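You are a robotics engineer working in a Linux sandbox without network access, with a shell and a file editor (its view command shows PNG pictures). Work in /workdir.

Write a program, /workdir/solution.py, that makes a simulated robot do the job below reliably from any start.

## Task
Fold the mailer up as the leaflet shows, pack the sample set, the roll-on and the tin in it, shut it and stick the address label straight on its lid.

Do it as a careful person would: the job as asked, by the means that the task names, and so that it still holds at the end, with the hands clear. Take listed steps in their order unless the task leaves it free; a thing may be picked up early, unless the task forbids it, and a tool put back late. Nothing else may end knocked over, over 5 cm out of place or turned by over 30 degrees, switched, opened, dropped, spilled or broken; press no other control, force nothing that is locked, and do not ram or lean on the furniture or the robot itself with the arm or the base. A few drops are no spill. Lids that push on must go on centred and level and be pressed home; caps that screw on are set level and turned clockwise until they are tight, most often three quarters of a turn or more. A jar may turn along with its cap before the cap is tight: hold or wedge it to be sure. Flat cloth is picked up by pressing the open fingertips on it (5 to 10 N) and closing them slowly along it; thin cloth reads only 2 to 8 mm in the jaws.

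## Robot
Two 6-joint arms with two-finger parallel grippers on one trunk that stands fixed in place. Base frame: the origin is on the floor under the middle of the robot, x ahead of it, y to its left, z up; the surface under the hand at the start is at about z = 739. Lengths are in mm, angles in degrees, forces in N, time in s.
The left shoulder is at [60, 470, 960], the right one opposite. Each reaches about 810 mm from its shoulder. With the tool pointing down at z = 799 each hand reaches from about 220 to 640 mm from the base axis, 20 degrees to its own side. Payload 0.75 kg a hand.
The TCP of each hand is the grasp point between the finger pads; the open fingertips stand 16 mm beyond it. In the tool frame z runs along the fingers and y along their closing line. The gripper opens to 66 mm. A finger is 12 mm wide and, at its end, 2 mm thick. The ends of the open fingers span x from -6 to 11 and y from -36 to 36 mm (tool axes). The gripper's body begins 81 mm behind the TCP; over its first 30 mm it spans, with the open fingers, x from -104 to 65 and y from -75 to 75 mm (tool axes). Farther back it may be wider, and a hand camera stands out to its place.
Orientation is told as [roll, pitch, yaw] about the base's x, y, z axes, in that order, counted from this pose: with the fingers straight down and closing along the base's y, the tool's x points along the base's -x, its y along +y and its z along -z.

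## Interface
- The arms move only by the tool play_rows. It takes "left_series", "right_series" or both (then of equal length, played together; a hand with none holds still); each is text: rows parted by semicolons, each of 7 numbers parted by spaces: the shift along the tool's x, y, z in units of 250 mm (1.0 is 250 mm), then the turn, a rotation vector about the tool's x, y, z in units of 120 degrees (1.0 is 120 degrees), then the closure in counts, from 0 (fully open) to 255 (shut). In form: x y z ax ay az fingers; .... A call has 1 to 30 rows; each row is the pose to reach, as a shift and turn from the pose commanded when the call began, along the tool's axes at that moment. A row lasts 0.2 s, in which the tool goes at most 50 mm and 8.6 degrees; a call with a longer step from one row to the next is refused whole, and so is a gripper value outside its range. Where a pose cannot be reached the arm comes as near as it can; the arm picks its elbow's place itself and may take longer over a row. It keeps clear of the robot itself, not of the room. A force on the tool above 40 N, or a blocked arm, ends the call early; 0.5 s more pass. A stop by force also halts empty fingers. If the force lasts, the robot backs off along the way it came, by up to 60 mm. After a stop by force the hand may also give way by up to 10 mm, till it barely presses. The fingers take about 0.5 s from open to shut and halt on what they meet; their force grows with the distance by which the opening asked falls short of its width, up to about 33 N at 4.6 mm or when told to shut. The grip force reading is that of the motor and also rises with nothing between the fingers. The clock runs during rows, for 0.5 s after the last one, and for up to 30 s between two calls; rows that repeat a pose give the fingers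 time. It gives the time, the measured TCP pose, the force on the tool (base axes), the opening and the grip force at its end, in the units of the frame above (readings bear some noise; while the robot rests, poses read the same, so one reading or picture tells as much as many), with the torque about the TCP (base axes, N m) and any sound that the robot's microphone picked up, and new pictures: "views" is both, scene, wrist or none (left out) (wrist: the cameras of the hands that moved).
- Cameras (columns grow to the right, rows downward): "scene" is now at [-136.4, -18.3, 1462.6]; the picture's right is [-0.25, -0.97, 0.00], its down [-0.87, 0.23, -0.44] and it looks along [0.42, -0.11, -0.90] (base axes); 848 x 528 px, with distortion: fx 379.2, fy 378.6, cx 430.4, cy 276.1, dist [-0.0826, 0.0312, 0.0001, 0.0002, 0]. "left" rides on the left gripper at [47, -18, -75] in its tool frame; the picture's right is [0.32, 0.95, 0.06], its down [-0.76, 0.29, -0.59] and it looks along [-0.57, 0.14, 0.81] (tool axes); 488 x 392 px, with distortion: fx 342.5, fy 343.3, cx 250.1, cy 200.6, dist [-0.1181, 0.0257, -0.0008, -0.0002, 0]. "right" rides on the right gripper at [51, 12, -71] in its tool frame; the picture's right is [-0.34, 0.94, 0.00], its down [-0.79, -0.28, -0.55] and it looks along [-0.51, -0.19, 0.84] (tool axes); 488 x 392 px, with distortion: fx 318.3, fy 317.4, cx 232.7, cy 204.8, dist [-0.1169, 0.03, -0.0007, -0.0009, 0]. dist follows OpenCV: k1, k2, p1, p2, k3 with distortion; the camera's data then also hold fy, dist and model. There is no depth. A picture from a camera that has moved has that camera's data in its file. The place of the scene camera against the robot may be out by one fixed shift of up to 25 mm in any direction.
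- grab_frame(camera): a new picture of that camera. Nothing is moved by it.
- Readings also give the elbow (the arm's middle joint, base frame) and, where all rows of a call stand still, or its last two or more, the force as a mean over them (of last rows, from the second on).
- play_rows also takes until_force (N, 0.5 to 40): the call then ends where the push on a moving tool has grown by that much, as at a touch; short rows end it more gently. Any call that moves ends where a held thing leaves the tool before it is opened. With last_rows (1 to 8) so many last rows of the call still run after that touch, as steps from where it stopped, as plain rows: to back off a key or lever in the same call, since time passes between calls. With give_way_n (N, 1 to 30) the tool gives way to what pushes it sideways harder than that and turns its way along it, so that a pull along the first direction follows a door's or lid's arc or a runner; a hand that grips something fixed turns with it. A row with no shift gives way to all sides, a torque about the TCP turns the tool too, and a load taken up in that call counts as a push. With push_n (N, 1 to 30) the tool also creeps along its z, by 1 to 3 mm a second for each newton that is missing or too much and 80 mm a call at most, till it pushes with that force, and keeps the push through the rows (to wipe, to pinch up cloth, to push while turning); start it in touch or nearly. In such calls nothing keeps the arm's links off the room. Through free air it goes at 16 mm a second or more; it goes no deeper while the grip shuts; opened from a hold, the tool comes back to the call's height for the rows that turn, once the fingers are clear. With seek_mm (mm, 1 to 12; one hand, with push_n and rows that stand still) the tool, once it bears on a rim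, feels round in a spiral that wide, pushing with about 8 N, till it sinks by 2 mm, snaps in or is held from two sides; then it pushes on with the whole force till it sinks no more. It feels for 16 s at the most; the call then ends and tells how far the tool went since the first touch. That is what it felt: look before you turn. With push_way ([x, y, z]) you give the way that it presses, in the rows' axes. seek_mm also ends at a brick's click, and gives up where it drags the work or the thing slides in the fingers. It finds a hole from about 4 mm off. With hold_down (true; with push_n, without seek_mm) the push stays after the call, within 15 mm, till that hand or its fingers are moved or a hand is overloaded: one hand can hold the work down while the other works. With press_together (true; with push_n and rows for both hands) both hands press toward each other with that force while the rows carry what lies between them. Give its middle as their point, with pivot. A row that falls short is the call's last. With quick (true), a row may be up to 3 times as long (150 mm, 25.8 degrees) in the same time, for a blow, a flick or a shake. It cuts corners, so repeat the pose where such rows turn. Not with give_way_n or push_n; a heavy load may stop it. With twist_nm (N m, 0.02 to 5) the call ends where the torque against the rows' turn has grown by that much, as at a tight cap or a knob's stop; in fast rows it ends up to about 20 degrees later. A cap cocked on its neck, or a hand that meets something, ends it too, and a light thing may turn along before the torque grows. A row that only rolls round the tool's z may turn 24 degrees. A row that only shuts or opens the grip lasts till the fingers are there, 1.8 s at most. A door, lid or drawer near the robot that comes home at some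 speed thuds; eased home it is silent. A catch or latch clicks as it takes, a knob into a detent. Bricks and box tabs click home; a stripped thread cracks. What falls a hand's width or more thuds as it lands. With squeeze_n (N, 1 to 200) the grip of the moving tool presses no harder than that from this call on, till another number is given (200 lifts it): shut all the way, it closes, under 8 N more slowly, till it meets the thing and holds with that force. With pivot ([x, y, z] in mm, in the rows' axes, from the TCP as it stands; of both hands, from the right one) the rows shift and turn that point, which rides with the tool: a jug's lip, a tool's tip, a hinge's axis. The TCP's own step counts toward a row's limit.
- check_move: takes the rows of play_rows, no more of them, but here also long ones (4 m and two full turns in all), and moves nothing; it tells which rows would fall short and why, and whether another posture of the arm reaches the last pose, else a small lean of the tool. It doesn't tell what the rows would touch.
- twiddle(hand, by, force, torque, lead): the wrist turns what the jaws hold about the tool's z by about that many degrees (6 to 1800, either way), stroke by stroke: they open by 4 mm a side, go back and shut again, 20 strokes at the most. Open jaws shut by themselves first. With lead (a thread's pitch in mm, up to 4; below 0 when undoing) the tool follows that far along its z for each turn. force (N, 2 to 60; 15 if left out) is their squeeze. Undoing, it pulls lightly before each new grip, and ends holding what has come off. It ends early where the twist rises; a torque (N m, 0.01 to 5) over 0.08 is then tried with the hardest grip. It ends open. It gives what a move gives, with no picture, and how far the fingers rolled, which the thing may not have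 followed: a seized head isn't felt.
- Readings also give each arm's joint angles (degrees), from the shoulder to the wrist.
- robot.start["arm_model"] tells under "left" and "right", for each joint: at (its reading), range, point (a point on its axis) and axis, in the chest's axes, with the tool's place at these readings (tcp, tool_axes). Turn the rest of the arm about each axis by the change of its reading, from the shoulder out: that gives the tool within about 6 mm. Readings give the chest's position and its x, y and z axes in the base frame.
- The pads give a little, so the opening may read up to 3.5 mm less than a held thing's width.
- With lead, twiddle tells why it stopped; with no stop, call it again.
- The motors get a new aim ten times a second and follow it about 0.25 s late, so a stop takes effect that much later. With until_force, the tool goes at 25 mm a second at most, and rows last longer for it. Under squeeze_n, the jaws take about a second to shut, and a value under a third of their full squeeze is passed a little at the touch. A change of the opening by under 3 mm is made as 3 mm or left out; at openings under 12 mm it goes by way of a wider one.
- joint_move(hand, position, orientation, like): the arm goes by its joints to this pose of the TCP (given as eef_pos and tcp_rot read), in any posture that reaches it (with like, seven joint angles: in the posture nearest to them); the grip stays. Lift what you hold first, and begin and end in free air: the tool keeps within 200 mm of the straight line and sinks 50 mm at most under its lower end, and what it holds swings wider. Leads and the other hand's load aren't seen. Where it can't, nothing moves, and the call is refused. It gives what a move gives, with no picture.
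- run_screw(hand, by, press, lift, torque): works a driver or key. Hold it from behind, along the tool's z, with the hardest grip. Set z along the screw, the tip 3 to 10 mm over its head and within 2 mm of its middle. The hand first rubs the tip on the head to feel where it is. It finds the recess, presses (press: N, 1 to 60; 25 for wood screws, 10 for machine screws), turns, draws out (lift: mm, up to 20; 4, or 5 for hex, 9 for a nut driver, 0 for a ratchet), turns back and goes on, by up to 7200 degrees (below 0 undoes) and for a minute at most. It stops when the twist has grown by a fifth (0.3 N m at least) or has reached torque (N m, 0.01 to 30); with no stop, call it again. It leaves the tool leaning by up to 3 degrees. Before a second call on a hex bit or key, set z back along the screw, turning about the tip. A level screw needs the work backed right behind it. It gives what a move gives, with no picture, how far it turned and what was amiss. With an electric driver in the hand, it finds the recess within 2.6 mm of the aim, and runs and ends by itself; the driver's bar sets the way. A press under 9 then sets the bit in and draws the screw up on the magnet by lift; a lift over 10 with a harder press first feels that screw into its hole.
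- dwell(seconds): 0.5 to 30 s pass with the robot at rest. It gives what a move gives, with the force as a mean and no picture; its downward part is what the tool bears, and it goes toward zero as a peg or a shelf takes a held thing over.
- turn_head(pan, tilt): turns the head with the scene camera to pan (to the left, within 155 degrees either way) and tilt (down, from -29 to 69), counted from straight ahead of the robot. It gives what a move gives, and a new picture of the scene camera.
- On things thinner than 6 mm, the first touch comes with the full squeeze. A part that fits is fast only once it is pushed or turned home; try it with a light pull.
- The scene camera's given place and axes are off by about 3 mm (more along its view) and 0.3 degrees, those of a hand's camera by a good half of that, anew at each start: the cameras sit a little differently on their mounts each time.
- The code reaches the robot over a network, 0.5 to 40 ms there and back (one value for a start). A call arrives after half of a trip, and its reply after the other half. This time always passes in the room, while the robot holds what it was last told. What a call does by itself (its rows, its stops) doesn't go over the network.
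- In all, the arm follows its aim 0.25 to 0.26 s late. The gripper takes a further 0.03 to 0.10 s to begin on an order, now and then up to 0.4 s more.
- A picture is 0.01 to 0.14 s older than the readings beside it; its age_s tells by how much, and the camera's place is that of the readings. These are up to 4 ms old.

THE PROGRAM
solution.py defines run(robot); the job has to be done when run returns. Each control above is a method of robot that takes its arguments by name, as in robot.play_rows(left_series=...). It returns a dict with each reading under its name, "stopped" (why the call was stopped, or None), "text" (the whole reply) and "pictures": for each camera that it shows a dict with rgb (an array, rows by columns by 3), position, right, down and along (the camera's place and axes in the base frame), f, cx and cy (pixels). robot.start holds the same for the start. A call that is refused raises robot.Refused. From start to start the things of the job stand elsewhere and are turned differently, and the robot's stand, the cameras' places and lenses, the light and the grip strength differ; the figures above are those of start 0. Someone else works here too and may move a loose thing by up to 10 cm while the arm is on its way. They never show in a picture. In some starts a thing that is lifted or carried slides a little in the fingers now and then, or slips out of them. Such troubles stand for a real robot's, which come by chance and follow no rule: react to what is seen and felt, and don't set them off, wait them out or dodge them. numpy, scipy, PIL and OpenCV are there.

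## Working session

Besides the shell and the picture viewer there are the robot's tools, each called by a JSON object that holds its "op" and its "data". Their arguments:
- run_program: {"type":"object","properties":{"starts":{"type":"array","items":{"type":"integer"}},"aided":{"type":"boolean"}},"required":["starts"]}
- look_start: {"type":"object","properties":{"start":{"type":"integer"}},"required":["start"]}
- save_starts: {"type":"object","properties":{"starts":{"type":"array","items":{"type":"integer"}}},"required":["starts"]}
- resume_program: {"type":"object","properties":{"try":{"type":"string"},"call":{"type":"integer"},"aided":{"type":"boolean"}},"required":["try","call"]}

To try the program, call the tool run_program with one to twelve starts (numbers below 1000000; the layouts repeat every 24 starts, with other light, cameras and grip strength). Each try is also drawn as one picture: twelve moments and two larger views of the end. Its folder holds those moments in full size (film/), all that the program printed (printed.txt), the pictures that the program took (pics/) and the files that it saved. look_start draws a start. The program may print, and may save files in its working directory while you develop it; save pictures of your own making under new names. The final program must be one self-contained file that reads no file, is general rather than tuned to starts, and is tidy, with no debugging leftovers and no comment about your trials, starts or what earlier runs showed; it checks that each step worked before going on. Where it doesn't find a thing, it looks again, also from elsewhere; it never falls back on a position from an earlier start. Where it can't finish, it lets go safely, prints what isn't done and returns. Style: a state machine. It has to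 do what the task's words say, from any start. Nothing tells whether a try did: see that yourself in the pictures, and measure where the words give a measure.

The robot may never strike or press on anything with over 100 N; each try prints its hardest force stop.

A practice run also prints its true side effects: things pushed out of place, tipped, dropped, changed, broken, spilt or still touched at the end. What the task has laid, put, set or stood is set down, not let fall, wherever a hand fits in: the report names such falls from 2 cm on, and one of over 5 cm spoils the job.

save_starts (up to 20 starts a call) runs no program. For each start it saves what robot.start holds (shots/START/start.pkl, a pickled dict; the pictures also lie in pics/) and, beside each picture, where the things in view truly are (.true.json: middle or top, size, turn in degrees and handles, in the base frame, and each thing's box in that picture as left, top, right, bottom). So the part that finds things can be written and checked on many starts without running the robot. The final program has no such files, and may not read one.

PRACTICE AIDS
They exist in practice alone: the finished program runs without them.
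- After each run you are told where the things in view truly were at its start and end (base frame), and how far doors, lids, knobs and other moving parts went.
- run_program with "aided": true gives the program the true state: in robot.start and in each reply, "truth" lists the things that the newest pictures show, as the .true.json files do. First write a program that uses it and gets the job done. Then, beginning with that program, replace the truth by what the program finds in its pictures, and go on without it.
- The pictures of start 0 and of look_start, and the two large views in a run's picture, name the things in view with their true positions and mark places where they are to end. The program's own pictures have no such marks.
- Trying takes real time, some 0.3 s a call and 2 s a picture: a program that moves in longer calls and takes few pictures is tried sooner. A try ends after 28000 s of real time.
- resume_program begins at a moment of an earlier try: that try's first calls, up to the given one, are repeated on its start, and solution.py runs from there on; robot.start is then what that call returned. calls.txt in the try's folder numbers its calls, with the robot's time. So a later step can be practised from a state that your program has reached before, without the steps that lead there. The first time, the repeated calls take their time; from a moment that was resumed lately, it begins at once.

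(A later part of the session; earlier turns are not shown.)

{"op": "run_program", "data": {"starts": [140,141,142,143,145], "aided": true}}

```text
start 140: the program ran to its end; ended at 1108 s after 660 calls; force stops 0; side effects: none; picture: runs/093_start140/film.png
truly, at the start (base frame, mm): mailer middle [324.0, 13.0, 734.0], turned -99.0 degrees; sample set middle [486.0, 205.0, 740.0], turned 2.0 degrees; mailer inside top [328.0, 12.0, 735.0], turned -99.0 degrees; roll-on middle [560.0, 312.0, 740.0], turned -145.0 degrees; tin middle [403.0, 326.0, 741.0], turned 43.0 degrees; address label middle [514.0, -347.0, 807.0], turned -65.0 degrees; mailer right outer wall middle [303.0, -120.0, 734.0], turned to -0.0 degrees (shut 90.0, open 0.0); mailer right back ear middle [397.0, -122.0, 734.0], turned to 0.0 degrees (shut 90.0, open 0.0); mailer right wall top middle [297.0, -158.0, 734.0], turned to 0.0 degrees (shut 90.0, open 0.0); mailer right inner wall middle [291.0, -196.0, 734.0], turned to 0.0 degrees (shut 90.0, open 0.0); mailer back wall middle [417.0, -2.0, 734.0], turned to -0.0 degrees (shut 90.0, open 0.0); mailer right front ear middle [213.0, -93.0, 734.0], turned to -0.0 degrees (shut 90.0, open 0.0); mailer left inner wall middle [356.0, 221.0, 734.0], turned to 0.0 degrees (shut 90.0, open 0.0); mailer right lid wing middle [491.0, -129.0, 734.0], turned to 0.0 degrees (shut 90.0, open 0.0); mailer front wall middle [230.0, 27.0, 734.0], turned to 0.0 degrees (shut 90.0, open 0.0); mailer left wall top middle [351.0, 183.0, 734.0], turned to 0.0 degrees (shut 90.0, open 0.0)
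truly, at the end (base frame, mm): address label middle [407.0, -37.0, 804.0], turned -77.0 degrees; mailer left wall top middle [381.0, 75.0, 804.0], turned to 93.0 degrees (shut 90.0, open 0.0); mailer right wall top middle [419.0, -112.0, 804.0], turned to 93.5 degrees (shut 90.0, open 0.0); mailer left outer wall middle [380.0, 78.0, 769.0], turned to 89.6 degrees (shut 90.0, open 0.0); mailer left lid wing middle [384.0, 66.0, 776.0], turned to 91.6 degrees (shut 90.0, open 0.0); mailer left inner wall middle [381.0, 71.0, 769.0], turned to 86.4 degrees (shut 90.0, open 0.0); mailer right outer wall middle [420.0, -115.0, 769.0], turned to 89.6 degrees (shut 90.0, open 0.0); mailer right inner wall middle [419.0, -108.0, 769.0], turned to 85.9 degrees (shut 90.0, open 0.0); label feeder middle [552.0, -329.0, 770.0], turned -65.0 degrees; mailer lid middle [400.0, -19.0, 802.0], turned to 91.3 degrees (shut 90.0, open 0.0); mailer front wall middle [342.0, -31.0, 769.0], turned to 89.3 degrees (shut 90.0, open 0.0); mailer tuck flap middle [345.0, -30.0, 768.0], turned to 88.4 degrees (shut 90.0, open 0.0); mailer back wall middle [457.0, -7.0, 769.0], turned to 91.0 degrees (shut 90.0, open 0.0); face cloth middle [380.0, -618.0, 758.0], its own corners [[351.0, -560.0, 737.0], [413.0, -656.0, 739.0], [448.0, -719.0, 737.0], [417.0, -571.0, 768.0]], 23% lying open
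truly, parts that move: mailer right outer wall turns from 90 (shut) to 0 (open) degrees: -0 at the start, -0.1 to 90.3 on the way, 89.6 at the end; mailer right back ear turns from 90 (shut) to 0 (open) degrees: 0 at the start, 0 to 146.3 on the way, 89.5 at the end; mailer right wall top turns from 90 (shut) to 0 (open) degrees: 0 at the start, 0 to 94.8 on the way, 93.5 at the end; mailer right inner wall turns from 90 (shut) to 0 (open) degrees: 0 at the start, 0 to 110.8 on the way, 85.9 at the end; mailer back wall turns from 90 (shut) to 0 (open) degrees: -0 at the start, -0 to 91.4 on the way, 91 at the end; mailer right front ear turns from 90 (shut) to 0 (open) degrees: -0 at the start, -25.3 to 144.4 on the way, 89.5 at the end; mailer left inner wall turns from 90 (shut) to 0 (open) degrees: 0 at the start, 0 to 109.9 on the way, 86.4 at the end; mailer right lid wing turns from 90 (shut) to 0 (open) degrees: 0 at the start, -0.9 to 155.2 on the way, 92.3 at the end

start 141: the program ran to its end; ended at 1157 s after 679 calls; force stops 0; side effects: none; picture: runs/093_start141/film.png
truly, at the start (base frame, mm): mailer middle [322.0, -170.0, 740.0], turned -99.0 degrees; sample set middle [589.0, 85.0, 747.0], turned 108.0 degrees; mailer inside top [326.0, -170.0, 742.0], turned -99.0 degrees; roll-on middle [468.0, 109.0, 746.0], turned -95.0 degrees; tin middle [276.0, 142.0, 747.0], turned 172.0 degrees; address label middle [422.0, -415.0, 814.0], turned -96.0 degrees; mailer left inner wall middle [354.0, 39.0, 740.0], turned to 0.0 degrees (shut 90.0, open 0.0); mailer left wall top middle [349.0, 1.0, 740.0], turned to 0.0 degrees (shut 90.0, open 0.0); mailer right back ear middle [396.0, -304.0, 740.0], turned to 0.0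 degrees (shut 90.0, open 0.0); mailer right outer wall middle [302.0, -302.0, 740.0], turned to -0.0 degrees (shut 90.0, open 0.0); mailer left front ear middle [249.0, -35.0, 740.0], turned to -0.0 degrees (shut 90.0, open 0.0); mailer right wall top middle [296.0, -340.0, 740.0], turned to 0.0 degrees (shut 90.0, open 0.0); mailer left outer wall middle [343.0, -37.0, 740.0], turned to -0.0 degrees (shut 90.0, open 0.0); label feeder middle [465.0, -420.0, 776.0], turned -96.0 degrees; mailer right inner wall middle [290.0, -378.0, 740.0], turned to 0.0 degrees (shut 90.0, open 0.0); mailer back wall middle [416.0, -184.0, 740.0], turned to -0.0 degrees (shut 90.0, open 0.0)
truly, at the end (base frame, mm): address label middle [410.0, -29.0, 811.0], turned -84.0 degrees; mailer left wall top middle [396.0, 82.0, 811.0], turned to 92.8 degrees (shut 90.0, open 0.0); mailer right wall top middle [416.0, -108.0, 811.0], turned to 93.5 degrees (shut 90.0, open 0.0); label feeder middle [465.0, -420.0, 776.0], turned -96.0 degrees; mailer left outer wall middle [396.0, 85.0, 776.0], turned to 89.6 degrees (shut 90.0, open 0.0); mailer right outer wall middle [416.0, -111.0, 776.0], turned to 89.6 degrees (shut 90.0, open 0.0); mailer left inner wall middle [397.0, 78.0, 776.0], turned to 86.6 degrees (shut 90.0, open 0.0); mailer right inner wall middle [416.0, -104.0, 776.0], turned to 85.9 degrees (shut 90.0, open 0.0); mailer lid middle [406.0, -13.0, 809.0], turned to 91.2 degrees (shut 90.0, open 0.0); mailer front wall middle [347.0, -19.0, 775.0], turned to 89.3 degrees (shut 90.0, open 0.0); mailer tuck flap middle [350.0, -19.0, 774.0], turned to 88.4 degrees (shut 90.0, open 0.0); mailer back wall middle [464.0, -7.0, 776.0], turned to 91.1 degrees (shut 90.0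, open 0.0); mailer leaflet middle [738.0, -126.0, 871.0], turned -93.0 degrees
truly, parts that move: mailer left inner wall turns from 90 (shut) to 0 (open) degrees: 0 at the start, 0 to 110.3 on the way, 86.6 at the end; mailer left wall top turns from 90 (shut) to 0 (open) degrees: 0 at the start, 0 to 94.1 on the way, 92.8 at the end; mailer right back ear turns from 90 (shut) to 0 (open) degrees: 0 at the start, 0 to 149.4 on the way, 89.5 at the end; mailer right outer wall turns from 90 (shut) to 0 (open) degrees: -0 at the start, -0.1 to 90.4 on the way, 89.6 at the end; mailer left front ear turns from 90 (shut) to 0 (open) degrees: -0 at the start, -26.3 to 143.8 on the way, 89.5 at the end; mailer right wall top turns from 90 (shut) to 0 (open) degrees: 0 at the start, 0 to 98.3 on the way, 93.5 at the end; mailer left outer wall turns from 90 (shut) to 0 (open) degrees: -0 at the start, -0.1 to 90.4 on the way, 89.6 at the end; mailer right inner wall turns from 90 (shut) to 0 (open) degrees: 0 at the start, 0 to 107.2 on the way, 85.9 at the end

start 142: the program ran to its end; ended at 1359 s after 845 calls; force stops 0; side effects: none; picture: runs/093_start142/film.png
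truly, at the start (base frame, mm): mailer middle [292.0, -130.0, 738.0], turned -93.0 degrees; sample set middle [494.0, 97.0, 745.0], turned -177.0 degrees; mailer inside top [296.0, -130.0, 740.0], turned -93.0 degrees; roll-on middle [424.0, 225.0, 744.0], turned -76.0 degrees; tin middle [305.0, 229.0, 745.0], turned 114.0 degrees; address label middle [377.0, -394.0, 812.0], turned -74.0 degrees; mailer right back ear middle [378.0, -257.0, 738.0], turned to 0.0 degrees (shut 90.0, open 0.0); mailer right lid wing middle [473.0, -254.0, 738.0], turned to 0.0 degrees (shut 90.0, open 0.0); label feeder middle [419.0, -382.0, 774.0], turned -74.0 degrees; mailer back wall middle [387.0, -136.0, 738.0], turned to -0.0 degrees (shut 90.0, open 0.0); mailer lid middle [479.0, -141.0, 738.0], turned to -0.0 degrees (shut 90.0, open 0.0); mailer right outer wall middle [284.0, -264.0, 738.0], turned to -0.0 degrees (shut 90.0, open 0.0); mailer right wall top middle [282.0, -303.0, 738.0], turned to 0.0 degrees (shut 90.0, open 0.0); mailer left inner wall middle [305.0, 81.0, 738.0], turned to 0.0 degrees (shut 90.0, open 0.0); mailer right inner wall middle [280.0, -341.0, 738.0], turned to 0.0 degrees (shut 90.0, open 0.0); mailer tuck flap middle [569.0, -146.0, 738.0], turned to -0.0 degrees (shut 90.0, open 0.0)
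truly, at the end (base frame, mm): mailer middle [324.0, 83.0, 738.0], turned -96.0 degrees; sample set middle [308.0, 21.0, 748.0], turned 175.0 degrees; mailer inside top [328.0, 82.0, 740.0], turned -96.0 degrees; roll-on middle [320.0, 83.0, 747.0], turned 172.0 degrees; tin middle [338.0, 142.0, 748.0], turned 129.0 degrees; address label middle [388.0, -55.0, 737.0], turned 82.0 degrees; mailer left wall top middle [333.0, 177.0, 809.0], turned to 93.6 degrees (shut 90.0, open 0.0); mailer left lid wing middle [327.0, 169.0, 818.0], turned to 92.5 degrees (shut 90.0, open 0.0); mailer left outer wall middle [333.0, 181.0, 774.0], turned to 89.6 degrees (shut 90.0, open 0.0); mailer left inner wall middle [333.0, 174.0, 774.0], turned to 85.9 degrees (shut 90.0, open 0.0); mailer right wall top middle [314.0, -12.0, 809.0], turned to 92.3 degrees (shut 90.0, open 0.0); label feeder middle [419.0, -382.0, 774.0], turned -74.0 degrees; mailer right lid wing middle [310.0, -3.0, 818.0], turned to 91.6 degrees (shut 90.0, open 0.0); mailer tuck flap middle [271.0, 88.0, 899.0], turned to -32.1 degrees (shut 90.0, open 0.0); mailer right outer wall middle [314.0, -15.0, 774.0], turned to 89.6 degrees (shut 90.0, open 0.0); mailer lid middle [333.0, 82.0, 840.0], turned to 56.7 degrees (shut 90.0, open 0.0)
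truly, parts that move: mailer right back ear turns from 90 (shut) to 0 (open) degrees: 0 at the start, 0 to 147.9 on the way, 89.5 at the end; mailer right lid wing turns from 90 (shut) to 0 (open) degrees: 0 at the start, -2.3 to 154.8 on the way, 91.6 at the end; mailer back wall turns from 90 (shut) to 0 (open) degrees: -0 at the start, -0 to 91.1 on the way, 91 at the end; mailer lid turns from 90 (shut) to 0 (open) degrees: -0 at the start, -1.6 to 90.8 on the way, 56.7 at the end; mailer right outer wall turns from 90 (shut) to 0 (open) degrees: -0 at the start, -0.1 to 90.3 on the way, 89.6 at the end; mailer right wall top turns from 90 (shut) to 0 (open) degrees: 0 at the start, 0 to 94.2 on the way, 92.3 at the end; mailer left inner wall turns from 90 (shut) to 0 (open) degrees: 0 at the start, 0 to 109.7 on the way, 85.9 at the end; mailer right inner wall turns from 90 (shut) to 0 (open) degrees: 0 at the start, 0 to 109.6 on the way, 87.1 at the end

start 143: the program ran to its end; ended at 1230 s after 760 calls; force stops 4, the hardest at 43 N; side effects: none; picture: runs/093_start143/film.png
truly, at the start (base frame, mm): mailer middle [289.0, -9.0, 748.0], turned -84.0 degrees; sample set middle [504.0, 277.0, 754.0], turned 110.0 degrees; mailer inside top [293.0, -8.0, 749.0], turned -84.0 degrees; roll-on middle [500.0, 366.0, 754.0], turned 172.0 degrees; tin middle [353.0, 318.0, 754.0], turned 2.0 degrees; address label middle [404.0, -322.0, 821.0], turned -105.0 degrees; mailer right outer wall middle [302.0, -142.0, 748.0], turned to -0.0 degrees (shut 90.0, open 0.0); mailer right front ear middle [208.0, -139.0, 748.0], turned to -0.0 degrees (shut 90.0, open 0.0); mailer front wall middle [195.0, -18.0, 748.0], turned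 to 0.0 degrees (shut 90.0, open 0.0); mailer right wall top middle [306.0, -181.0, 748.0], turned to 0.0 degrees (shut 90.0, open 0.0); mailer right back ear middle [394.0, -120.0, 748.0], turned to 0.0 degrees (shut 90.0, open 0.0); mailer back wall middle [383.0, 1.0, 748.0], turned to -0.0 degrees (shut 90.0, open 0.0); mailer right inner wall middle [310.0, -219.0, 748.0], turned to 0.0 degrees (shut 90.0, open 0.0); mailer left outer wall middle [275.0, 125.0, 748.0], turned to -0.0 degrees (shut 90.0, open 0.0); mailer right lid wing middle [487.0, -103.0, 748.0], turned to 0.0 degrees (shut 90.0, open 0.0); mailer lid middle [475.0, 10.0, 748.0], turned to -0.0 degrees (shut 90.0, open 0.0)
truly, at the end (base frame, mm): mailer middle [431.0, -13.0, 748.0], turned -70.0 degrees; sample set middle [443.0, -61.0, 757.0], turned -161.0 degrees; roll-on middle [423.0, -10.0, 757.0], turned -160.0 degrees; tin middle [414.0, 32.0, 757.0], turned 2.0 degrees; address label middle [404.0, -321.0, 821.0], turned -106.0 degrees; label feeder middle [446.0, -333.0, 784.0], turned -106.0 degrees; mailer left wall top middle [399.0, 77.0, 818.0], turned to 94.4 degrees (shut 90.0, open 0.0); mailer left lid wing middle [398.0, 67.0, 830.0], turned to 91.5 degrees (shut 90.0, open 0.0); mailer right lid wing middle [456.0, -95.0, 829.0], turned to 92.2 degrees (shut 90.0, open 0.0); mailer right wall top middle [463.0, -102.0, 819.0], turned to 93.3 degrees (shut 90.0, open 0.0); mailer left outer wall middle [398.0, 80.0, 783.0], turned to 89.6 degrees (shut 90.0, open 0.0); mailer right front ear middle [433.0, -113.0, 782.0], turned to 89.5 degrees (shut 90.0, open 0.0); mailer tuck flap middle [368.0, -35.0, 875.0], turned to 50.0 degrees (shut 90.0, open 0.0); mailer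 left inner wall middle [400.0, 73.0, 783.0], turned to 85.0 degrees (shut 90.0, open 0.0); mailer right outer wall middle [464.0, -105.0, 783.0], turned to 89.6 degrees (shut 90.0, open 0.0); mailer lid middle [441.0, -9.0, 851.0], turned to 54.6 degrees (shut 90.0, open 0.0)
truly, parts that move: mailer right outer wall turns from 90 (shut) to 0 (open) degrees: -0 at the start, -0.1 to 90.3 on the way, 89.6 at the end; mailer right front ear turns from 90 (shut) to 0 (open) degrees: -0 at the start, -28.1 to 135.2 on the way, 89.5 at the end; mailer front wall turns from 90 (shut) to 0 (open) degrees: 0 at the start, 0 to 148.6 on the way, 90.6 at the end; mailer right wall top turns from 90 (shut) to 0 (open) degrees: 0 at the start, 0 to 97.4 on the way, 93.3 at the end; mailer right back ear turns from 90 (shut) to 0 (open) degrees: 0 at the start, 0 to 149.7 on the way, 89.5 at the end; mailer back wall turns from 90 (shut) to 0 (open) degrees: -0 at the start, -0 to 91.4 on the way, 90.8 at the end; mailer right inner wall turns from 90 (shut) to 0 (open) degrees: 0 at the start, 0 to 110.5 on the way, 86.1 at the end; mailer left outer wall turns from 90 (shut) to 0 (open) degrees: -0 at the start, -0.1 to 90.4 on the way, 89.6 at the end

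start 145: the program ran to its end; ended at 1107 s after 672 calls; force stops 0; side effects: none; picture: runs/093_start145/film.png
truly, at the start (base frame, mm): mailer middle [313.0, -30.0, 736.0], turned -92.0 degrees; sample set middle [516.0, 222.0, 742.0], turned 88.0 degrees; mailer inside top [317.0, -30.0, 737.0], turned -92.0 degrees; roll-on middle [388.0, 293.0, 743.0], turned -89.0 degrees; tin middle [230.0, 226.0, 742.0], turned -37.0 degrees; address label middle [429.0, -353.0, 809.0], turned -64.0 degrees; mailer front wall middle [219.0, -27.0, 736.0], turned to 0.0 degrees (shut 90.0, open 0.0); mailer right outer wall middle [308.0, -164.0, 736.0], turned to -0.0 degrees (shut 90.0, open 0.0); mailer right front ear middle [215.0, -148.0, 736.0], turned to -0.0 degrees (shut 90.0, open 0.0); mailer back wall middle [407.0, -33.0, 736.0], turned to -0.0 degrees (shut 90.0, open 0.0); mailer right wall top middle [307.0, -203.0, 736.0], turned to 0.0 degrees (shut 90.0, open 0.0); mailer right back ear middle [402.0, -155.0, 736.0], turned to 0.0 degrees (shut 90.0, open 0.0); mailer left front ear middle [224.0, 94.0, 736.0], turned to -0.0 degrees (shut 90.0, open 0.0); mailer left outer wall middle [317.0, 104.0, 736.0], turned to -0.0 degrees (shut 90.0, open 0.0); mailer right inner wall middle [305.0, -241.0, 736.0], turned to 0.0 degrees (shut 90.0, open 0.0); mailer left back ear middle [410.0, 88.0, 736.0], turned to 0.0 degrees (shut 90.0, open 0.0)
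truly, at the end (base frame, mm): address label middle [379.0, -24.0, 807.0], turned -89.0 degrees; label feeder middle [468.0, -335.0, 772.0], turned -64.0 degrees; mailer left wall top middle [373.0, 86.0, 806.0], turned to 93.1 degrees (shut 90.0, open 0.0); mailer right wall top middle [376.0, -104.0, 806.0], turned to 93.0 degrees (shut 90.0, open 0.0); mailer left outer wall middle [373.0, 90.0, 771.0], turned to 89.6 degrees (shut 90.0, open 0.0); mailer right outer wall middle [376.0, -107.0, 771.0], turned to 89.6 degrees (shut 90.0, open 0.0); mailer left inner wall middle [374.0, 83.0, 771.0], turned to 86.3 degrees (shut 90.0, open 0.0); mailer right inner wall middle [376.0, -100.0, 771.0], turned to 86.5 degrees (shut 90.0, open 0.0); mailer lid middle [375.0, -9.0, 804.0], turned to 91.3 degrees (shut 90.0, open 0.0); mailer front wall middle [315.0, -10.0, 771.0], turned to 89.3 degrees (shut 90.0, open 0.0); mailer tuck flap middle [318.0, -9.0, 770.0], turned to 88.4 degrees (shut 90.0, open 0.0); mailer back wall middle [433.0, -8.0, 771.0], turned to 91.0 degrees (shut 90.0, open 0.0); face cloth middle [365.0, -628.0, 760.0], its own corners [[338.0, -570.0, 739.0], [398.0, -667.0, 741.0], [431.0, -731.0, 739.0], [403.0, -582.0, 770.0]], 23% lying open
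truly, parts that move: mailer front wall turns from 90 (shut) to 0 (open) degrees: 0 at the start, 0 to 147.1 on the way, 89.3 at the end; mailer right outer wall turns from 90 (shut) to 0 (open) degrees: -0 at the start, -0.1 to 90.3 on the way, 89.6 at the end; mailer right front ear turns from 90 (shut) to 0 (open) degrees: -0 at the start, -25.2 to 142.1 on the way, 89.5 at the end; mailer back wall turns from 90 (shut) to 0 (open) degrees: -0 at the start, -0 to 91.1 on the way, 91 at the end; mailer right wall top turns from 90 (shut) to 0 (open) degrees: 0 at the start, 0 to 94.5 on the way, 93 at the end; mailer right back ear turns from 90 (shut) to 0 (open) degrees: 0 at the start, 0 to 148.7 on the way, 89.5 at the end; mailer left front ear turns from 90 (shut) to 0 (open) degrees: -0 at the start, -25.2 to 142.2 on the way, 89.5 at the end; mailer left outer wall turns from 90 (shut) to 0 (open) degrees: -0 at the start, -0 to 90.4 on the way, 89.6 at the end
```

```bash
cd /workdir/dev; ./ov 093; ./shut 093_start142 1,90
```

```text
093_start140 439 PACK: the fingers do not pass the sample set; 598 SHUT: the lid stands at 8 degrees; 659 END State.DONE
093_start141 612 SHUT: the lid stands at 9 degrees; 678 END State.DONE
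093_start142 629 SHUT: the lid stands at 41 degrees; 659 FOLD_LID_FLAPS: the right hand has no hold of the wall; 669 FOLD_LID_FLAPS: the right hand has no hold of the wall; 699 RAISE_LID: the mailer is no longer as it was; 795 SMOOTH_LABEL: the label is not seen on the lid; 813 SMOOTH_LABEL: the label is not seen on the lid; 828 SMOOTH_LABEL: the lid stands at 57 degrees; 843 SMOOTH_LABEL: the label is not seen on the lid; 843 END State.GIVE_UP
093_start143 494 PACK: stopped in row 4 (left hand): the held thing left the tool; the commanded pose is now the measured one; 509 PACK: stopped in row 2 (left hand): the held thing left the tool; the commanded pose is now the measured one; 694 SHUT: the lid stands at 6 degrees; 724 SHUT: the lid stands at 55 degrees; 735 RAISE_LID: stopped in row 6 (right hand): the force on the tool passed its limit at 43 N (the readings are from after the stop); t; 741 RAISE_LID: stopped in row 6 (right hand): the force on the tool passed its limit at 43 N (the readings are from after the stop); t; 747 RAISE_LID: stopped in row 6 (right hand): the force on the tool passed its limit at 42 N (the readings are from after the stop); t; 753 RAISE_LID: stopped in row 6 (right hand): the force on the tool passed its limit at 40 N (the readings are from after the stop); t; 759 END State.GIVE_UP
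093_start145 497 PACK: the roll-on is not between the fingers; 671 END State.DONE
## 611 1020s SHUT 
# 612 shut:254 (382 -20 y1) lid:0 tf:57 lwt:94 liw:86 rwt:94 ERR 0,0,0 tf-16 lwt-8 liw+8 rwt-8
## forced -12

  613 1023s tuck_in:506  q 10,-5,125,-138,-63,75
  614 1025s tuck_in:506  [R lag 1,1,0 F -5,-2,-1 o34]
# 617 o:10 (382 -20 y1) tf:57 lwt:94 liw:86 ERR 0,-1,0 lwt-8 liw+8
  618 1029s tuck_in:507  [R lag 0,3,2 F -4,-4,0 o44]
  619 1034s tuck_in:508 (417 -6 y21) lid:71 tf:74 lwt:95 liw:85 llw:105 [R lag 2,3,4 F -4,-4,4 o66]
  623 1041s press_lid:514 (425 -6 y22) lid:76 tf:70 [R lag -3,-5,-11 F 0,1,3 o66]
  624 1049s press_lid:515 (425 -5 y22) 
  625 1051s press_lid:517 (433 2 y22) lid:47 tf:58 [R lag 0,0,3 F 4,4,-2 o66]
# 628 press_lid:517 (433 2 y22) lid:47 tf:58 lwt:95 rwt:93 riw:86 ERR -1,0,0 lid-6 tf+26 lwt-9 rwt-7 riw+8
  629 1058s press_lid:517  [R lag 0,-2,0 F 3,1,-1 o66]SHUT: the lid stands at 41 degrees
#! recover
## 629 1058s SHUT 
# 630 shut:254 (433 2 y22) lid:47 tf:58 lwt:95 liw:85 rwt:93 ERR 0,-1,0 tf-33 lwt-9 liw+9 rwt-7
## 630 1058s RAISE_LID 
  631 1060s hold_down:125  q 18,-12,130,-140,-45,103
  632 1062s hold_down:125 bw:91 [L lag -1,1,2 F -3,3,0 o42]
# 635 hold_down:125 (433 2 y22) tf:58 lwt:95 liw:85 rwt:93 riw:86 ERR 1,-1,0 tf-33 lwt-9 liw+9 rwt-7 riw+8
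  636 1066s touch_down:135  [L lag -2,0,0 F 1,-1,6 o42]
  637 1067s touch_down:136 [L lag 0,1,0 F 4,0,18 o42]
  638 1072s raise_lid:394  q 4,29,112,67,107,-36
  639 1073s raise_lid:394 [R lag -2,-1,-5 F -5,-2,2 o28]
# 642 raise_lid:394 (433 2 y22) lid:47 tf:58 lwt:95 liw:85 rwt:93 riw:86 ERR 0,1,0 lwt-9 liw+9 rwt-7 riw+8
  643 1081s raise_lid:395 (433 3 y23) bw:89 lid:6 tf:56 lwt:94 [R lag -2,1,0 F -8,-4,3 o2]
  644 1090s raise_lid:396 lid:5
  645 1092s raise_lid:398 lid:20 tf:55 [R lag 3,-2,-2 F -8,-3,2 o28]
# 648 raise_lid:398 (433 3 y23) lid:20 lwt:94 liw:85 rwt:93 ERR 1,0,0 lwt-8 liw+9 rwt-7
  649 1096s raise_lid:398  [R lag -1,0,-1 F 4,1,-3 o28]
## 649 1096s FOLD_LID_FLAPS 
# 650 put_in_place:199 (433 3 y23) lwt:94 liw:85 ERR 1,0,0 lwt-8 liw+9
  654 1103s hold_front_wall:311  q 23,1,111,20,70,80
  655 1105s hold_front_wall:311  [R lag 0,-1,1 F -5,-4,1 o25]
# 658 hold_front_wall:311 (434 3 y23) lwt:94 rwt:93 riw:86 ERR -1,0,0 lwt-8 rwt-7 riw+8
  659 1109s hold_front_wall:312 (439 18 y26) bw:90 lid:30 tf:58 [R lag 15,-1,26 F 5,0,13 o0]FOLD_LID_FLAPS: the right hand has no 
#! recover
## 662 1114s FOLD_LID_FLAPS 
# 663 put_in_place:199 (437 18 y24) tf:48 lwt:94 liw:85 rwt:93 ERR 1,-1,0 tf+11 lwt-8 liw+9 rwt-7
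  664 1115s hold_front_wall:311  q 25,2,109,20,70,81
  665 1117s hold_front_wall:311  [R lag -2,0,0 F -6,-4,0 o26]
# 668 hold_front_wall:311 (437 19 y25) tf:48 lwt:94 rwt:93 riw:86 ERR 0,-1,-1 tf+11 lwt-8 rwt-7 riw+8
  669 1121s hold_front_wall:312 (460 46 y28) lid:43 tf:55 [R lag 1,2,3 F 7,5,-3 o0]FOLD_LID_FLAPS: the right hand has no hold of t
#! recover
## 672 1126s FOLD_LID_FLAPS 
# 673 put_in_place:199 (458 47 y28) lid:26 tf:54 lwt:94 liw:85 rwt:93 ERR 0,-1,-1 lwt-8 liw+9 rwt-7
  677 1130s hold_front_wall:311  q 29,5,105,20,71,83
  678 1132s hold_front_wall:311  [R lag 0,-1,-4 F -6,-5,1 o25]
# 681 hold_front_wall:311 (458 47 y28) tf:54 lwt:94 rwt:93 riw:86 ERR 0,-1,-1 lwt-8 rwt-7 riw+8
  682 1136s hold_front_wall:312 (457 63 y29) fw:89 lid:37 tf:70 rlw:94 [R lag 7,0,9 F 7,6,0 o3]
  683 1137s bear_down:322  [R lag 0,0,0 F -1,0,21 o3]
  684 1140s drag:144 (381 10 y1) fw:88 lid:38 tf:69 rlw:93 [R lag -5,1,0 F 4,4,1 o3]
  685 1141s bear_down:322 (380 10 y1) tf:68 rlw:92 [R lag 0,-1,0 F 3,4,22 o3]
# 686 slide_held:169 (380 10 y1) lid:38 tf:68 liw:85 rwt:93 riw:86 ERR -1,-2,-2 lid-14 tf-9 liw+9 rwt-7 riw+8
## 686 1141s SHUT 
# 687 shut:254 (380 9 y1) lid:38 tf:68 liw:85 rwt:93 riw:86 ERR 1,0,0 liw+9 rwt-7 riw+8
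## 687 1141s RAISE_LID 
  688 1144s hold_down:125 (380 9 y1) q 12,-6,124,-139,-60,82
  689 1146s hold_down:125 [L lag -1,-2,-2 F -3,4,0 o41]
# 692 hold_down:125 (380 9 y1) lid:38 lwt:94 rwt:93 riw:86 ERR 2,0,0 lwt-8 rwt-7 riw+8
  693 1150s touch_down:135 [L lag 1,3,-2 F 0,-1,7 o41]
  694 1151s touch_down:136  [L lag 0,0,0 F 4,-5,20 o41]
  698 1159s raise_lid:394  q 2,18,128,79,91,-75
  699 1160s raise_lid:394  [R lag -1,2,-2 F -3,-1,3 o28]
# 702 raise_lid:394 (381 10 y2) lid:20 tf:47 lwt:94 liw:85 rwt:93 ERR 0,0,0 lwt-8 liw+9 rwt-7RAISE_LID: the mailer is no longer as
#! recover
## 705 1167s RAISE_LID 
  706 1168s raise_lid:394  q 2,22,128,81,95,-36
  707 1170s raise_lid:394  [R lag -2,-1,-2 F -3,-2,1 o28]
# 710 raise_lid:394 (381 10 y2) lid:20 tf:47 lwt:94 liw:85 rwt:93 ERR 0,0,0 lwt-8 liw+9 rwt-7
  711 1176s raise_lid:395 bw:89 lid:0 tf:44 [R lag -2,1,-1 F -6,-2,2 o2]
  712 1185s raise_lid:396 
  713 1187s raise_lid:398 lid:14 [R lag 1,-3,1 F 4,1,-3 o28]
# 716 raise_lid:398 (381 10 y2) lid:14 lwt:94 liw:85 rwt:93 ERR 0,0,0 lwt-8 liw+9 rwt-7
  717 1191s raise_lid:398 (380 10 y2) tf:46 [R lag 1,-1,-3 F 4,0,-4 o28]
## 717 1191s FOLD_LID_FLAPS 
# 718 put_in_place:199 (380 10 y2) lwt:94 liw:85 ERR 1,0,0 lwt-8 liw+9
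  722 1198s hold_front_wall:311  q 25,-4,116,19,60,102
  723 1200s hold_front_wall:311  [R lag 1,0,0 F -2,-4,0 o25]
# 726 hold_front_wall:311 (380 10 y2) rwt:93 riw:86 ERR 1,0,0 rwt-7 riw+8
  727 1204s hold_front_wall:312 (394 21 y3) fw:85 bw:85 lid:29 rlw:106 [R lag 10,7,17 F -3,-6,14 o2]
  728 1204s bear_down:322 lid:28 rlw:107 [R lag 0,0,0 F 2,6,20 o2]
  729 1206s drag:144 (387 5 y4) fw:86 bw:86 lid:26 rlw:106 [R lag -1,-2,1 F 3,6,2 o2]
  730 1207s bear_down:322 (386 4 y5) bw:87 rlw:109 [R lag -2,-2,-1 F 1,3,16 o2]
# 731 slide_held:169 (386 4 y5) lid:26 lwt:94 rwt:93 riw:86 rlw:109 ERR -3,0,0 bw+5 lid-8 lwt-8 rwt-7 riw+8 rlw-19
## 731 1207s SHUT 
# 732 shut:254 (386 4 y5) bw:87 lid:26 tf:46 lwt:94 rwt:93 riw:86 rlw:109 ERR 0,0,0 bw+6 lid-7 tf+55 lwt-8 rwt-7 riw+8 rlw-19
  733 1209s hold_down:125 fw:85 q 14,-7,124,-139,-57,85
  734 1211s hold_down:125  [L lag 2,-2,2 F -2,3,0 o41]
```

```bash
cd /workdir/dev; wc -l src/*; cat src/80_job.py
```

```text
   156 src/10_core.py
   168 src/15_pictures.py
   160 src/20_mailer.py
   308 src/30_motion.py
   314 src/40_finding.py
   176 src/50_eyes.py
   517 src/60_hands.py
   387 src/70_carrying.py
   287 src/80_job.py
  2473 total
# ---------------------------------------------------------------- the job

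State = Enum("State", "MEASURE SURVEY LAY_OUT START_BACK_WALL MOVE_UP START_FRONT_WALL FOLD_FRONT_WALL "
                      "FOLD_RIGHT_EARS ROLL_RIGHT_SIDE FOLD_LEFT_EARS ROLL_LEFT_SIDE PACK CLEAR_WALLS FOLD_LID_FLAPS "
                      "RAISE_LID SHUT PEEL_LABEL STICK_LABEL SMOOTH_LABEL DONE GIVE_UP")
PARTS = {"folding the mailer": State.ROLL_LEFT_SIDE, "packing the goods": State.PACK, "shutting the lid": State.SHUT,
         "sticking the label on": State.SMOOTH_LABEL}
TRIES = 6
MOST_VISITS = 20
OPEN_LID = 33
LEFT_SIDE_PLACE = spot(385, -10)
PACKING_PLACE = spot(379, -7)


class Job:
    """The state machine. Each state's method does what is still missing of its step, checks it and names the next state."""

    def __init__(self, rig, eyes):
        self.rig, self.eyes = rig, eyes
        self.folding, self.carrying, self.labelling = (work(rig, eyes) for work in (Folding, Carrying, Labelling))
        self.state = State.MEASURE
        self.visits, self.failures, self.tab_clicks = Counter(), Counter(), Counter()

    def run(self):
        while self.state not in (State.DONE, State.GIVE_UP):
            reached = self.state
            self.step()
        if self.state == State.GIVE_UP:
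            self.let_go(SIDES)
            print("Not done:", ", ".join(part for part, last in PARTS.items() if reached.value <= last.value))

    def step(self):
        state = self.state
        self.visits[state] += 1
        try:
            self.state = getattr(self, state.name.lower())()
        except Trouble as trouble:
            print(f"{state.name}: {trouble}")
            self.failures[state] += 1
            self.let_go(side for side, arm in self.rig.arms.items() if not arm.hold)
        if self.failures[state] >= TRIES or self.visits[self.state] >= MOST_VISITS:
            self.state = State.GIVE_UP

    def let_go(self, sides):
        for side in sides:
            try:
                self.folding.release(side)
            except Trouble as trouble:
                print(f"letting go: {trouble}")

    def fold(self, name):
        return self.eyes.mailer.folds[name]

    def check_fold(self, name, least, most=180):
        check(least <= self.fold(name) <= most, f"the {name} stands at {self.fold(name):.0f} degrees")

    def check_shut(self):
        self.check_fold("lid", 87)
        check(self.eyes.mailer.tucked_in(), "the tuck flap is outside the front wall")

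    def lies_at(self, place, distance=14, angle=5):
        return np.all(np.less(gap(self.eyes.mailer.place, place), (distance, angle)))

    def places(self):
        """Where the mailer is to lie while it is flat, while its walls are raised, and while its right side is rolled."""
        feeder = replace(LABEL, size=vec(142, 120), place=self.eyes.label.place @ spot(31, 0)).edges()[0]
        edge = self.eyes.table_edge[1, 3]
        flat = spot(min(305, -apply(inverse(self.eyes.leaflet), (322, -65, 0))[1]), min(-65, max(edge - 340, feeder[:, 1].max() + 160)))
        beside_feeder = (feeder[:, 1] + np.interp(feeder[:, 0], (385, 420), (375, 295))).max()
        return flat, spot(395, min(40, edge - 175)), spot(398, max(40, beside_feeder))

    def slide(self, place):
        for _ in range(3):
            if not self.lies_at(place):
                self.folding.slide_blank(place)
        check(self.lies_at(place), "the blank has not followed the fingers")

    def measure(self):
        for side in SIDES:
            self.eyes.clear_view(side)
        self.eyes.find_blank()
        self.eyes.calibrate_arms()
        return State.SURVEY

    def survey(self):
        self.eyes.survey_table()
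        return State.LAY_OUT

    def lay_out(self):
        """Parks the goods, one at a time, and slides the blank square in front of the robot."""
        self.eyes.observe()
        self.eyes.review_goods()
        flat, *later = self.places()
        blank = [panel.outline for panel in PANELS.values()]
        low_parts = [rectangle(225, 330) - (17, 0), rectangle(120, 500)]
        wanted = swept(blank + [rectangle(70, 400) + (95, 0)], flat, flat) + swept(low_parts, flat, *later, LEFT_SIDE_PLACE)
        square = self.lies_at(flat)
        moves = self.carrying.plan_parking(wanted if square else swept(blank, self.eyes.mailer.place, flat), wanted)
        if moves:
            self.carrying.park(*moves[0])
        elif square:
            return State.START_BACK_WALL
        else:
            self.slide(flat)
        return State.LAY_OUT

    def start_back_wall(self):
        if self.fold("left back ear") < 9:
            self.folding.hold_down("right", (48, -20, CARD), attitude(-90), 26)
            self.folding.crank_back_ear()
            self.check_fold("left back ear", 9)
        self.folding.hold_down("right", (-10, -20, CARD), attitude(-90), 20)
        self.folding.lift_back_wall()
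        self.check_fold("back wall", 30)
        return State.MOVE_UP

    def move_up(self):
        self.slide(self.places()[1])
        return State.START_FRONT_WALL

    def start_front_wall(self):
        self.folding.lift_front_wall()
        self.check_fold("front wall", 14)
        return State.FOLD_FRONT_WALL

    def fold_front_wall(self):
        self.folding.hold_down("left", (-5, 162, CARD), attitude(90, 18, 90), 20, FULL_OPENING)
        self.folding.fold_front_wall(152)
        self.check_fold("front wall", 78, 102)
        return State.FOLD_RIGHT_EARS

    def hold_back_wall(self):
        """Sees to it that the left hand holds the back wall upright, with room for the right hand beside the mailer."""
        if self.rig.arms["left"].hold == Hold.BACK_WALL and self.fold("back wall") < 80:
            self.folding.release("left")
        if self.rig.arms["left"].hold != Hold.BACK_WALL:
            self.folding.hold_down("right", (-22, -55, CARD), attitude(-90), 20)
            self.folding.hold_back_wall()
            self.folding.release("right")
        self.eyes.find_label()
        self.eyes.observe()
        if not self.lies_at(self.places()[2], 8, 3):
            self.folding.slide_held("left", self.places()[2])
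        self.check_fold("back wall", 80)

    def hold_front_wall(self):
        if self.rig.arms["right"].hold != Hold.FRONT_WALL:
            self.folding.hold_front_wall()

    def fold_ears(self, side):
        for end, motion in (("back", self.folding.roll_back_ear), ("front", self.folding.twist_front_ear)):
            if self.fold(f"{side} {end} ear") < 68:
                motion(side, 155)
                self.check_fold(f"{side} {end} ear", 68)

    def roll_side(self, side):
        outer = side + " outer wall"
        if self.failures[self.state]:
            self.eyes.observe(None, outer, side + " wall top", outer)
        if self.fold(outer) < 25:
            self.folding.raise_side(side, 6 + 2 * min(2, self.failures[self.state]))
            self.check_fold(outer, 25)
        if self.fold(outer) < 82 or not self.tab_clicks[side]:
            clicks = self.rig.clicks
            try:
                self.folding.roll_side(side, LEFT_SIDE_PLACE)
                if self.rig.clicks == clicks:
                    self.folding.latch_side(side)
                self.folding.seat_side(side)
            finally:
                self.tab_clicks[side] += self.rig.clicks - clicks
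        check(self.tab_clicks[side], f"the {side} tabs have not clicked in")
        self.check_fold(outer, 82)

    def fold_right_ears(self):
        self.hold_back_wall()
        self.fold_ears("right")
        if self.fold("front wall") < 82.5:
            self.folding.twist_front_ear("right", 135)
        return State.ROLL_RIGHT_SIDE

    def roll_right_side(self):
        self.hold_back_wall()
        self.roll_side("right")
        return State.FOLD_LEFT_EARS

    def fold_left_ears(self):
        self.hold_front_wall()
        self.fold_ears("left")
        return State.ROLL_LEFT_SIDE

    def roll_left_side(self):
        self.hold_front_wall()
        self.roll_side("left")
        return State.PACK

    def put_in_place(self, distance, angle):
        """Slides the open mailer back within reach of both hands if it has strayed too far."""
        self.eyes.observe()
        if not self.lies_at(PACKING_PLACE, distance, angle):
            self.folding.release("left")
            self.hold_front_wall()
            self.folding.slide_held("right", PACKING_PLACE)

    def pack(self):
        """Packs one of the goods. If it can, the light roll-on goes last, so that the fingers do not nudge it later."""
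        def effort(name):
            solid = self.eyes.goods[name]
            graspable = self.carrying.choose_grasp(name, solid, PACKING_RAKES, lambda *_: [])
            return not graspable, name == "roll-on", np.linalg.norm(solid.place[:2, 3] - self.rig.arms["left"].shoulder)

        self.put_in_place(18, 7)
        if self.rig.arms["right"].hold:
            self.folding.release("right")
            self.eyes.observe()
        self.eyes.review_goods()
        self.eyes.note_packed()
        if self.eyes.goods:
            self.carrying.pack(min(self.eyes.goods, key=effort))
        return State.PACK if self.eyes.goods else State.CLEAR_WALLS

    def clear_walls(self):
        name = max(self.eyes.packed, key=lambda name: overstep(self.eyes.packed[name]))
        if overstep(self.eyes.packed[name]) < 0 or self.visits[self.state] > len(GOODS):
            return State.FOLD_LID_FLAPS
        self.carrying.draw_inward(name)
        return State.CLEAR_WALLS

    def fold_lid_flaps(self):
        self.put_in_place(14, 5)
        for side in SIDES:
            wing = side + " lid wing"
            if self.fold(wing) < 86:
                self.folding.hold_wall_top(OTHER[side])
                if self.fold(wing) < 55:
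                    self.folding.twist_wing(side, 134)
                    self.check_fold(wing, 55)
                self.folding.roll_wing(side, 157 + 3 * min(2, self.failures[self.state]))
                self.check_fold(wing, 86)
        if self.fold("tuck flap") < 40:
            self.folding.hold_wall_top("left")
            self.folding.twist_tuck(100)
            self.check_fold("tuck flap", 40)
        return State.SHUT

    def raise_lid(self):
        """Opens the lid again after one of its flaps has missed the way in."""
        self.folding.hold_wall_top("left")
        self.folding.raise_lid()
        self.check_fold("lid", -OPEN_LID, OPEN_LID)
        return State.FOLD_LID_FLAPS

    def shut(self):
        self.eyes.observe(None, "lid", "tuck flap", "lid")
        if not self.eyes.mailer.tucked_in():
            if self.fold("lid") > OPEN_LID:
                return State.RAISE_LID
            self.folding.hold_wall_top("left")
            self.folding.tuck_in()
            self.folding.release("left")
        self.folding.press_lid()
        self.check_shut()
        return State.PEEL_LABEL

    def peel_label(self):
        if self.rig.arms["right"].hold != Hold.LABEL:
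            self.eyes.find_label()
            self.labelling.pinch()
        self.labelling.peel()
        return State.STICK_LABEL

    def stick_label(self):
        if self.rig.arms["right"].hold != Hold.LABEL:
            return State.SMOOTH_LABEL if self.labelling.laid else State.PEEL_LABEL
        self.labelling.stick()
        return State.SMOOTH_LABEL

    def smooth_label(self):
        place = self.labelling.smooth()
        self.check_shut()
        check(abs(heading(place[:3, 0])) < 6, "the label is not straight")
        return State.DONE


def run(robot):
    rig = Rig(robot)
    Job(rig, Eyes(rig)).run()
```

```bash
cd /workdir/dev; ./shut 093_start142 91,130; echo; ./shut 093_start143 1,60
```

```text
# 737 hold_down:125 (386 4 y5) lid:26 tf:46 lwt:94 rwt:93 riw:86 rlw:109 ERR 0,0,-1 lid-6 tf+55 lwt-8 rwt-7 riw+8 rlw-19
  738 1215s touch_down:135 liw:86 [L lag 3,2,-2 F 0,0,9 o41]
  739 1216s touch_down:136  [L lag 0,0,0 F 1,-2,20 o41]
  743 1224s tuck_in:506  q 15,-6,125,-136,-57,72
  744 1226s tuck_in:506  [R lag 0,-1,1 F -4,-3,0 o56]
# 747 tuck_in:506 (386 4 y5) fw:89 lid:14 tf:46 lwt:94 liw:86 ERR 0,0,0 lid+6 tf+75 lwt-8 liw+8
  748 1230s tuck_in:507 (389 5 y7) lid:19 tf:48 [R lag 4,1,7 F -3,-5,2 o57]
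  749 1234s tuck_in:508 lid:68 tf:-29 [R lag 12,1,10 F 0,-1,4 o66]
  753 1240s press_lid:514 (383 4 y7) lid:90 tf:-79 [R lag 4,0,2 F 1,4,8 o66]
  754 1248s press_lid:515 (382 4 y7) lid:91 tf:-80 
  755 1250s press_lid:517 (385 5 y8) lid:57 tf:-39 [R lag 0,1,2 F 4,5,-2 o66]
# 758 press_lid:517 (385 5 y8) lid:57 tf:-39 rwt:93 riw:87 ERR 0,0,-1 lid+31 tf+132 rwt-7 riw+7
  759 1254s press_lid:517  [R lag -1,3,3 F 3,2,0 o66]

## 676 1100s SHUT 
# 677 shut:254 (379 -21 y0) lid:1 tf:58 lwt:93 liw:86 rwt:94 ERR 0,-1,1 lwt-7 liw+8 rwt-8
## forced -16

  678 1103s tuck_in:506  q 8,-7,124,-134,-66,74
  679 1105s tuck_in:506 [R lag -1,-1,-1 F -5,-3,-1 o46]
# 682 o:10 (379 -21 y0) tf:58 lwt:93 liw:86 ERR 0,0,0 lwt-7 liw+8
  683 1109s tuck_in:507 [R lag -1,2,2 F -5,-4,-1 o46]
  684 1114s tuck_in:508 (388 -21 y5) [R lag -2,3,1 F -3,-4,0 o66]
  688 1120s press_lid:514 (403 -22 y12) lid:15 rlw:99 [R lag -3,1,1 F -5,-1,13 o66]
  689 1129s press_lid:515 
  690 1130s press_lid:517 fw:89 lid:5 tf:64 rlw:92 [R lag 0,2,3 F 4,4,-2 o66]
# 693 press_lid:517 (403 -22 y12) lid:5 tf:64 lwt:93 rwt:94 riw:86 ERR 1,0,0 lwt-7 rwt-8 riw+8
  694 1137s press_lid:517  [R lag 0,-1,2 F 1,0,-2 o66]SHUT: the lid stands at 6 degrees
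#! recover
## 694 1137s SHUT 
# 695 shut:254 (403 -22 y12) lid:5 tf:64 lwt:93 liw:86 rwt:94 riw:86 ERR 1,0,0 lwt-7 liw+8 rwt-8 riw+8
  696 1140s hold_down:125  q 20,-8,124,-141,-52,100
  697 1141s hold_down:125 bw:90 [L lag 0,-2,0 F -2,4,-1 o42]
# 700 hold_down:125 (403 -22 y12) lwt:93 liw:86 ERR 0,-1,0 lwt-7 liw+8
  701 1145s touch_down:135 (411 -20 y9) lid:3 llw:92 [L lag -3,-2,0 F -1,-1,8 o42]
  702 1146s touch_down:136  [L lag 0,0,0 F 6,-5,18 o42]
  703 1147s tuck_in:506  q 8,-4,120,-136,-72,66
  704 1149s tuck_in:506 (411 -19 y9) [R lag -1,0,0 F -8,-2,-2 o49]
# 707 tuck_in:506 (411 -19 y9) tf:64 lwt:93 liw:86 rwt:94 ERR 0,0,-1 lwt-7 liw+8 rwt-8
  708 1153s tuck_in:507  [R lag -1,1,-1 F -7,-5,0 o49]
  709 1155s tuck_in:508 lid:17 tf:83 [R lag 2,1,8 F 6,4,2 o46]
  710 1157s tuck_in:508 (431 -7 y22) fw:90 lid:52 tf:65 lwt:95 liw:85 llw:96 [R lag -4,5,5 F -2,-2,7 o46]
  711 1158s tuck_in:508 (432 -6 y22) lid:57 tf:68 llw:98 rwt:93 [R lag -2,3,3 F 0,0,6 o46]
  712 1159s tuck_in:508 lid:70 tf:67 llw:105 [R lag -1,2,3 F -1,-1,7 o52]
  713 1161s tuck_in:508 tf:69 [R lag 4,3,9 F -6,-4,8 o64]
  714 1162s tuck_in:508 (431 -7 y22) lid:71 tf:64 [R lag 9,1,11 F -4,-5,8 o64]
  718 1168s press_lid:514 (429 -12 y20) fw:91 lid:87 tf:43 [R lag 4,0,5 F 0,0,16 o65]
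  719 1177s press_lid:515 tf:38
  720 1179s press_lid:517 (428 -14 y20) lid:55 tf:50 llw:92 [R lag 1,1,3 F 5,4,-1 o66]
# 723 press_lid:517 (428 -14 y20) lid:55 tf:50 rwt:93 riw:86 ERR 0,0,0 rwt-7 riw+8
  724 1184s press_lid:517  [R lag 1,0,0 F 5,1,0 o66]SHUT: the lid stands at 55 degrees
#! recover
## 724 1184s SHUT 
# 725 shut:254 (428 -14 y20) lid:55 tf:50 lwt:95 rwt:93 riw:86 ERR 0,0,0 lwt-9 rwt-7 riw+8
## 725 1184s RAISE_LID 
  726 1186s hold_down:125  q 21,-11,127,-142,-47,107
  727 1188s hold_down:125  [L lag -1,0,2 F -3,5,-1 o42]
# 730 hold_down:125 (428 -14 y20) lwt:95 rwt:93 ERR 0,0,0 lwt-9 rwt-7
  731 1192s touch_down:135 lwt:94 [L lag 0,1,0 F -1,1,10 o42]
  732 1192s touch_down:136 [L lag 0,1,0 F 2,-2,18 o42]
  733 1197s raise_lid:394  q 0,24,114,68,104,-70
  734 1199s raise_lid:394 STOPPED stopped in row 6 (right hand): the force on the tool passed its limit at 43 N (the reading
  735 1200s raise_lid:394  [L lag -1,1,0 F 1,0,9 o42] [R lag 0,0,0 F 4,1,0 o28]RAISE_LID: the move was stopped: stopped in row 6 (
#! recover
## 738 1204s RAISE_LID 
  739 1204s raise_lid:394  q -1,25,114,69,105,-69
  740 1206s raise_lid:394 (428 -13 y20) STOPPED stopped in row 6 (right hand): the force on the tool passed its limit at 43 N (the
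  741 1207s raise_lid:394 (428 -14 y20) [L lag -1,1,-1 F 2,0,8 o42] [R lag 0,0,0 F -1,0,1 o28]RAISE_LID: the move was stopped: sto
#! recover
## 744 1211s RAISE_LID 
  745 1212s raise_lid:394  q 0,25,114,69,105,-69
  746 1214s raise_lid:394 (428 -13 y20) addr(401,-322,74 y-105 t0) STOPPED stopped in row 6 (right hand): the force on the tool pa
  747 1214s raise_lid:394  [L lag -1,1,-1 F -1,1,10 o42] [R lag 0,0,0 F 5,2,1 o28]RAISE_LID: the move was stopped: stopped in row 
#! recover
```

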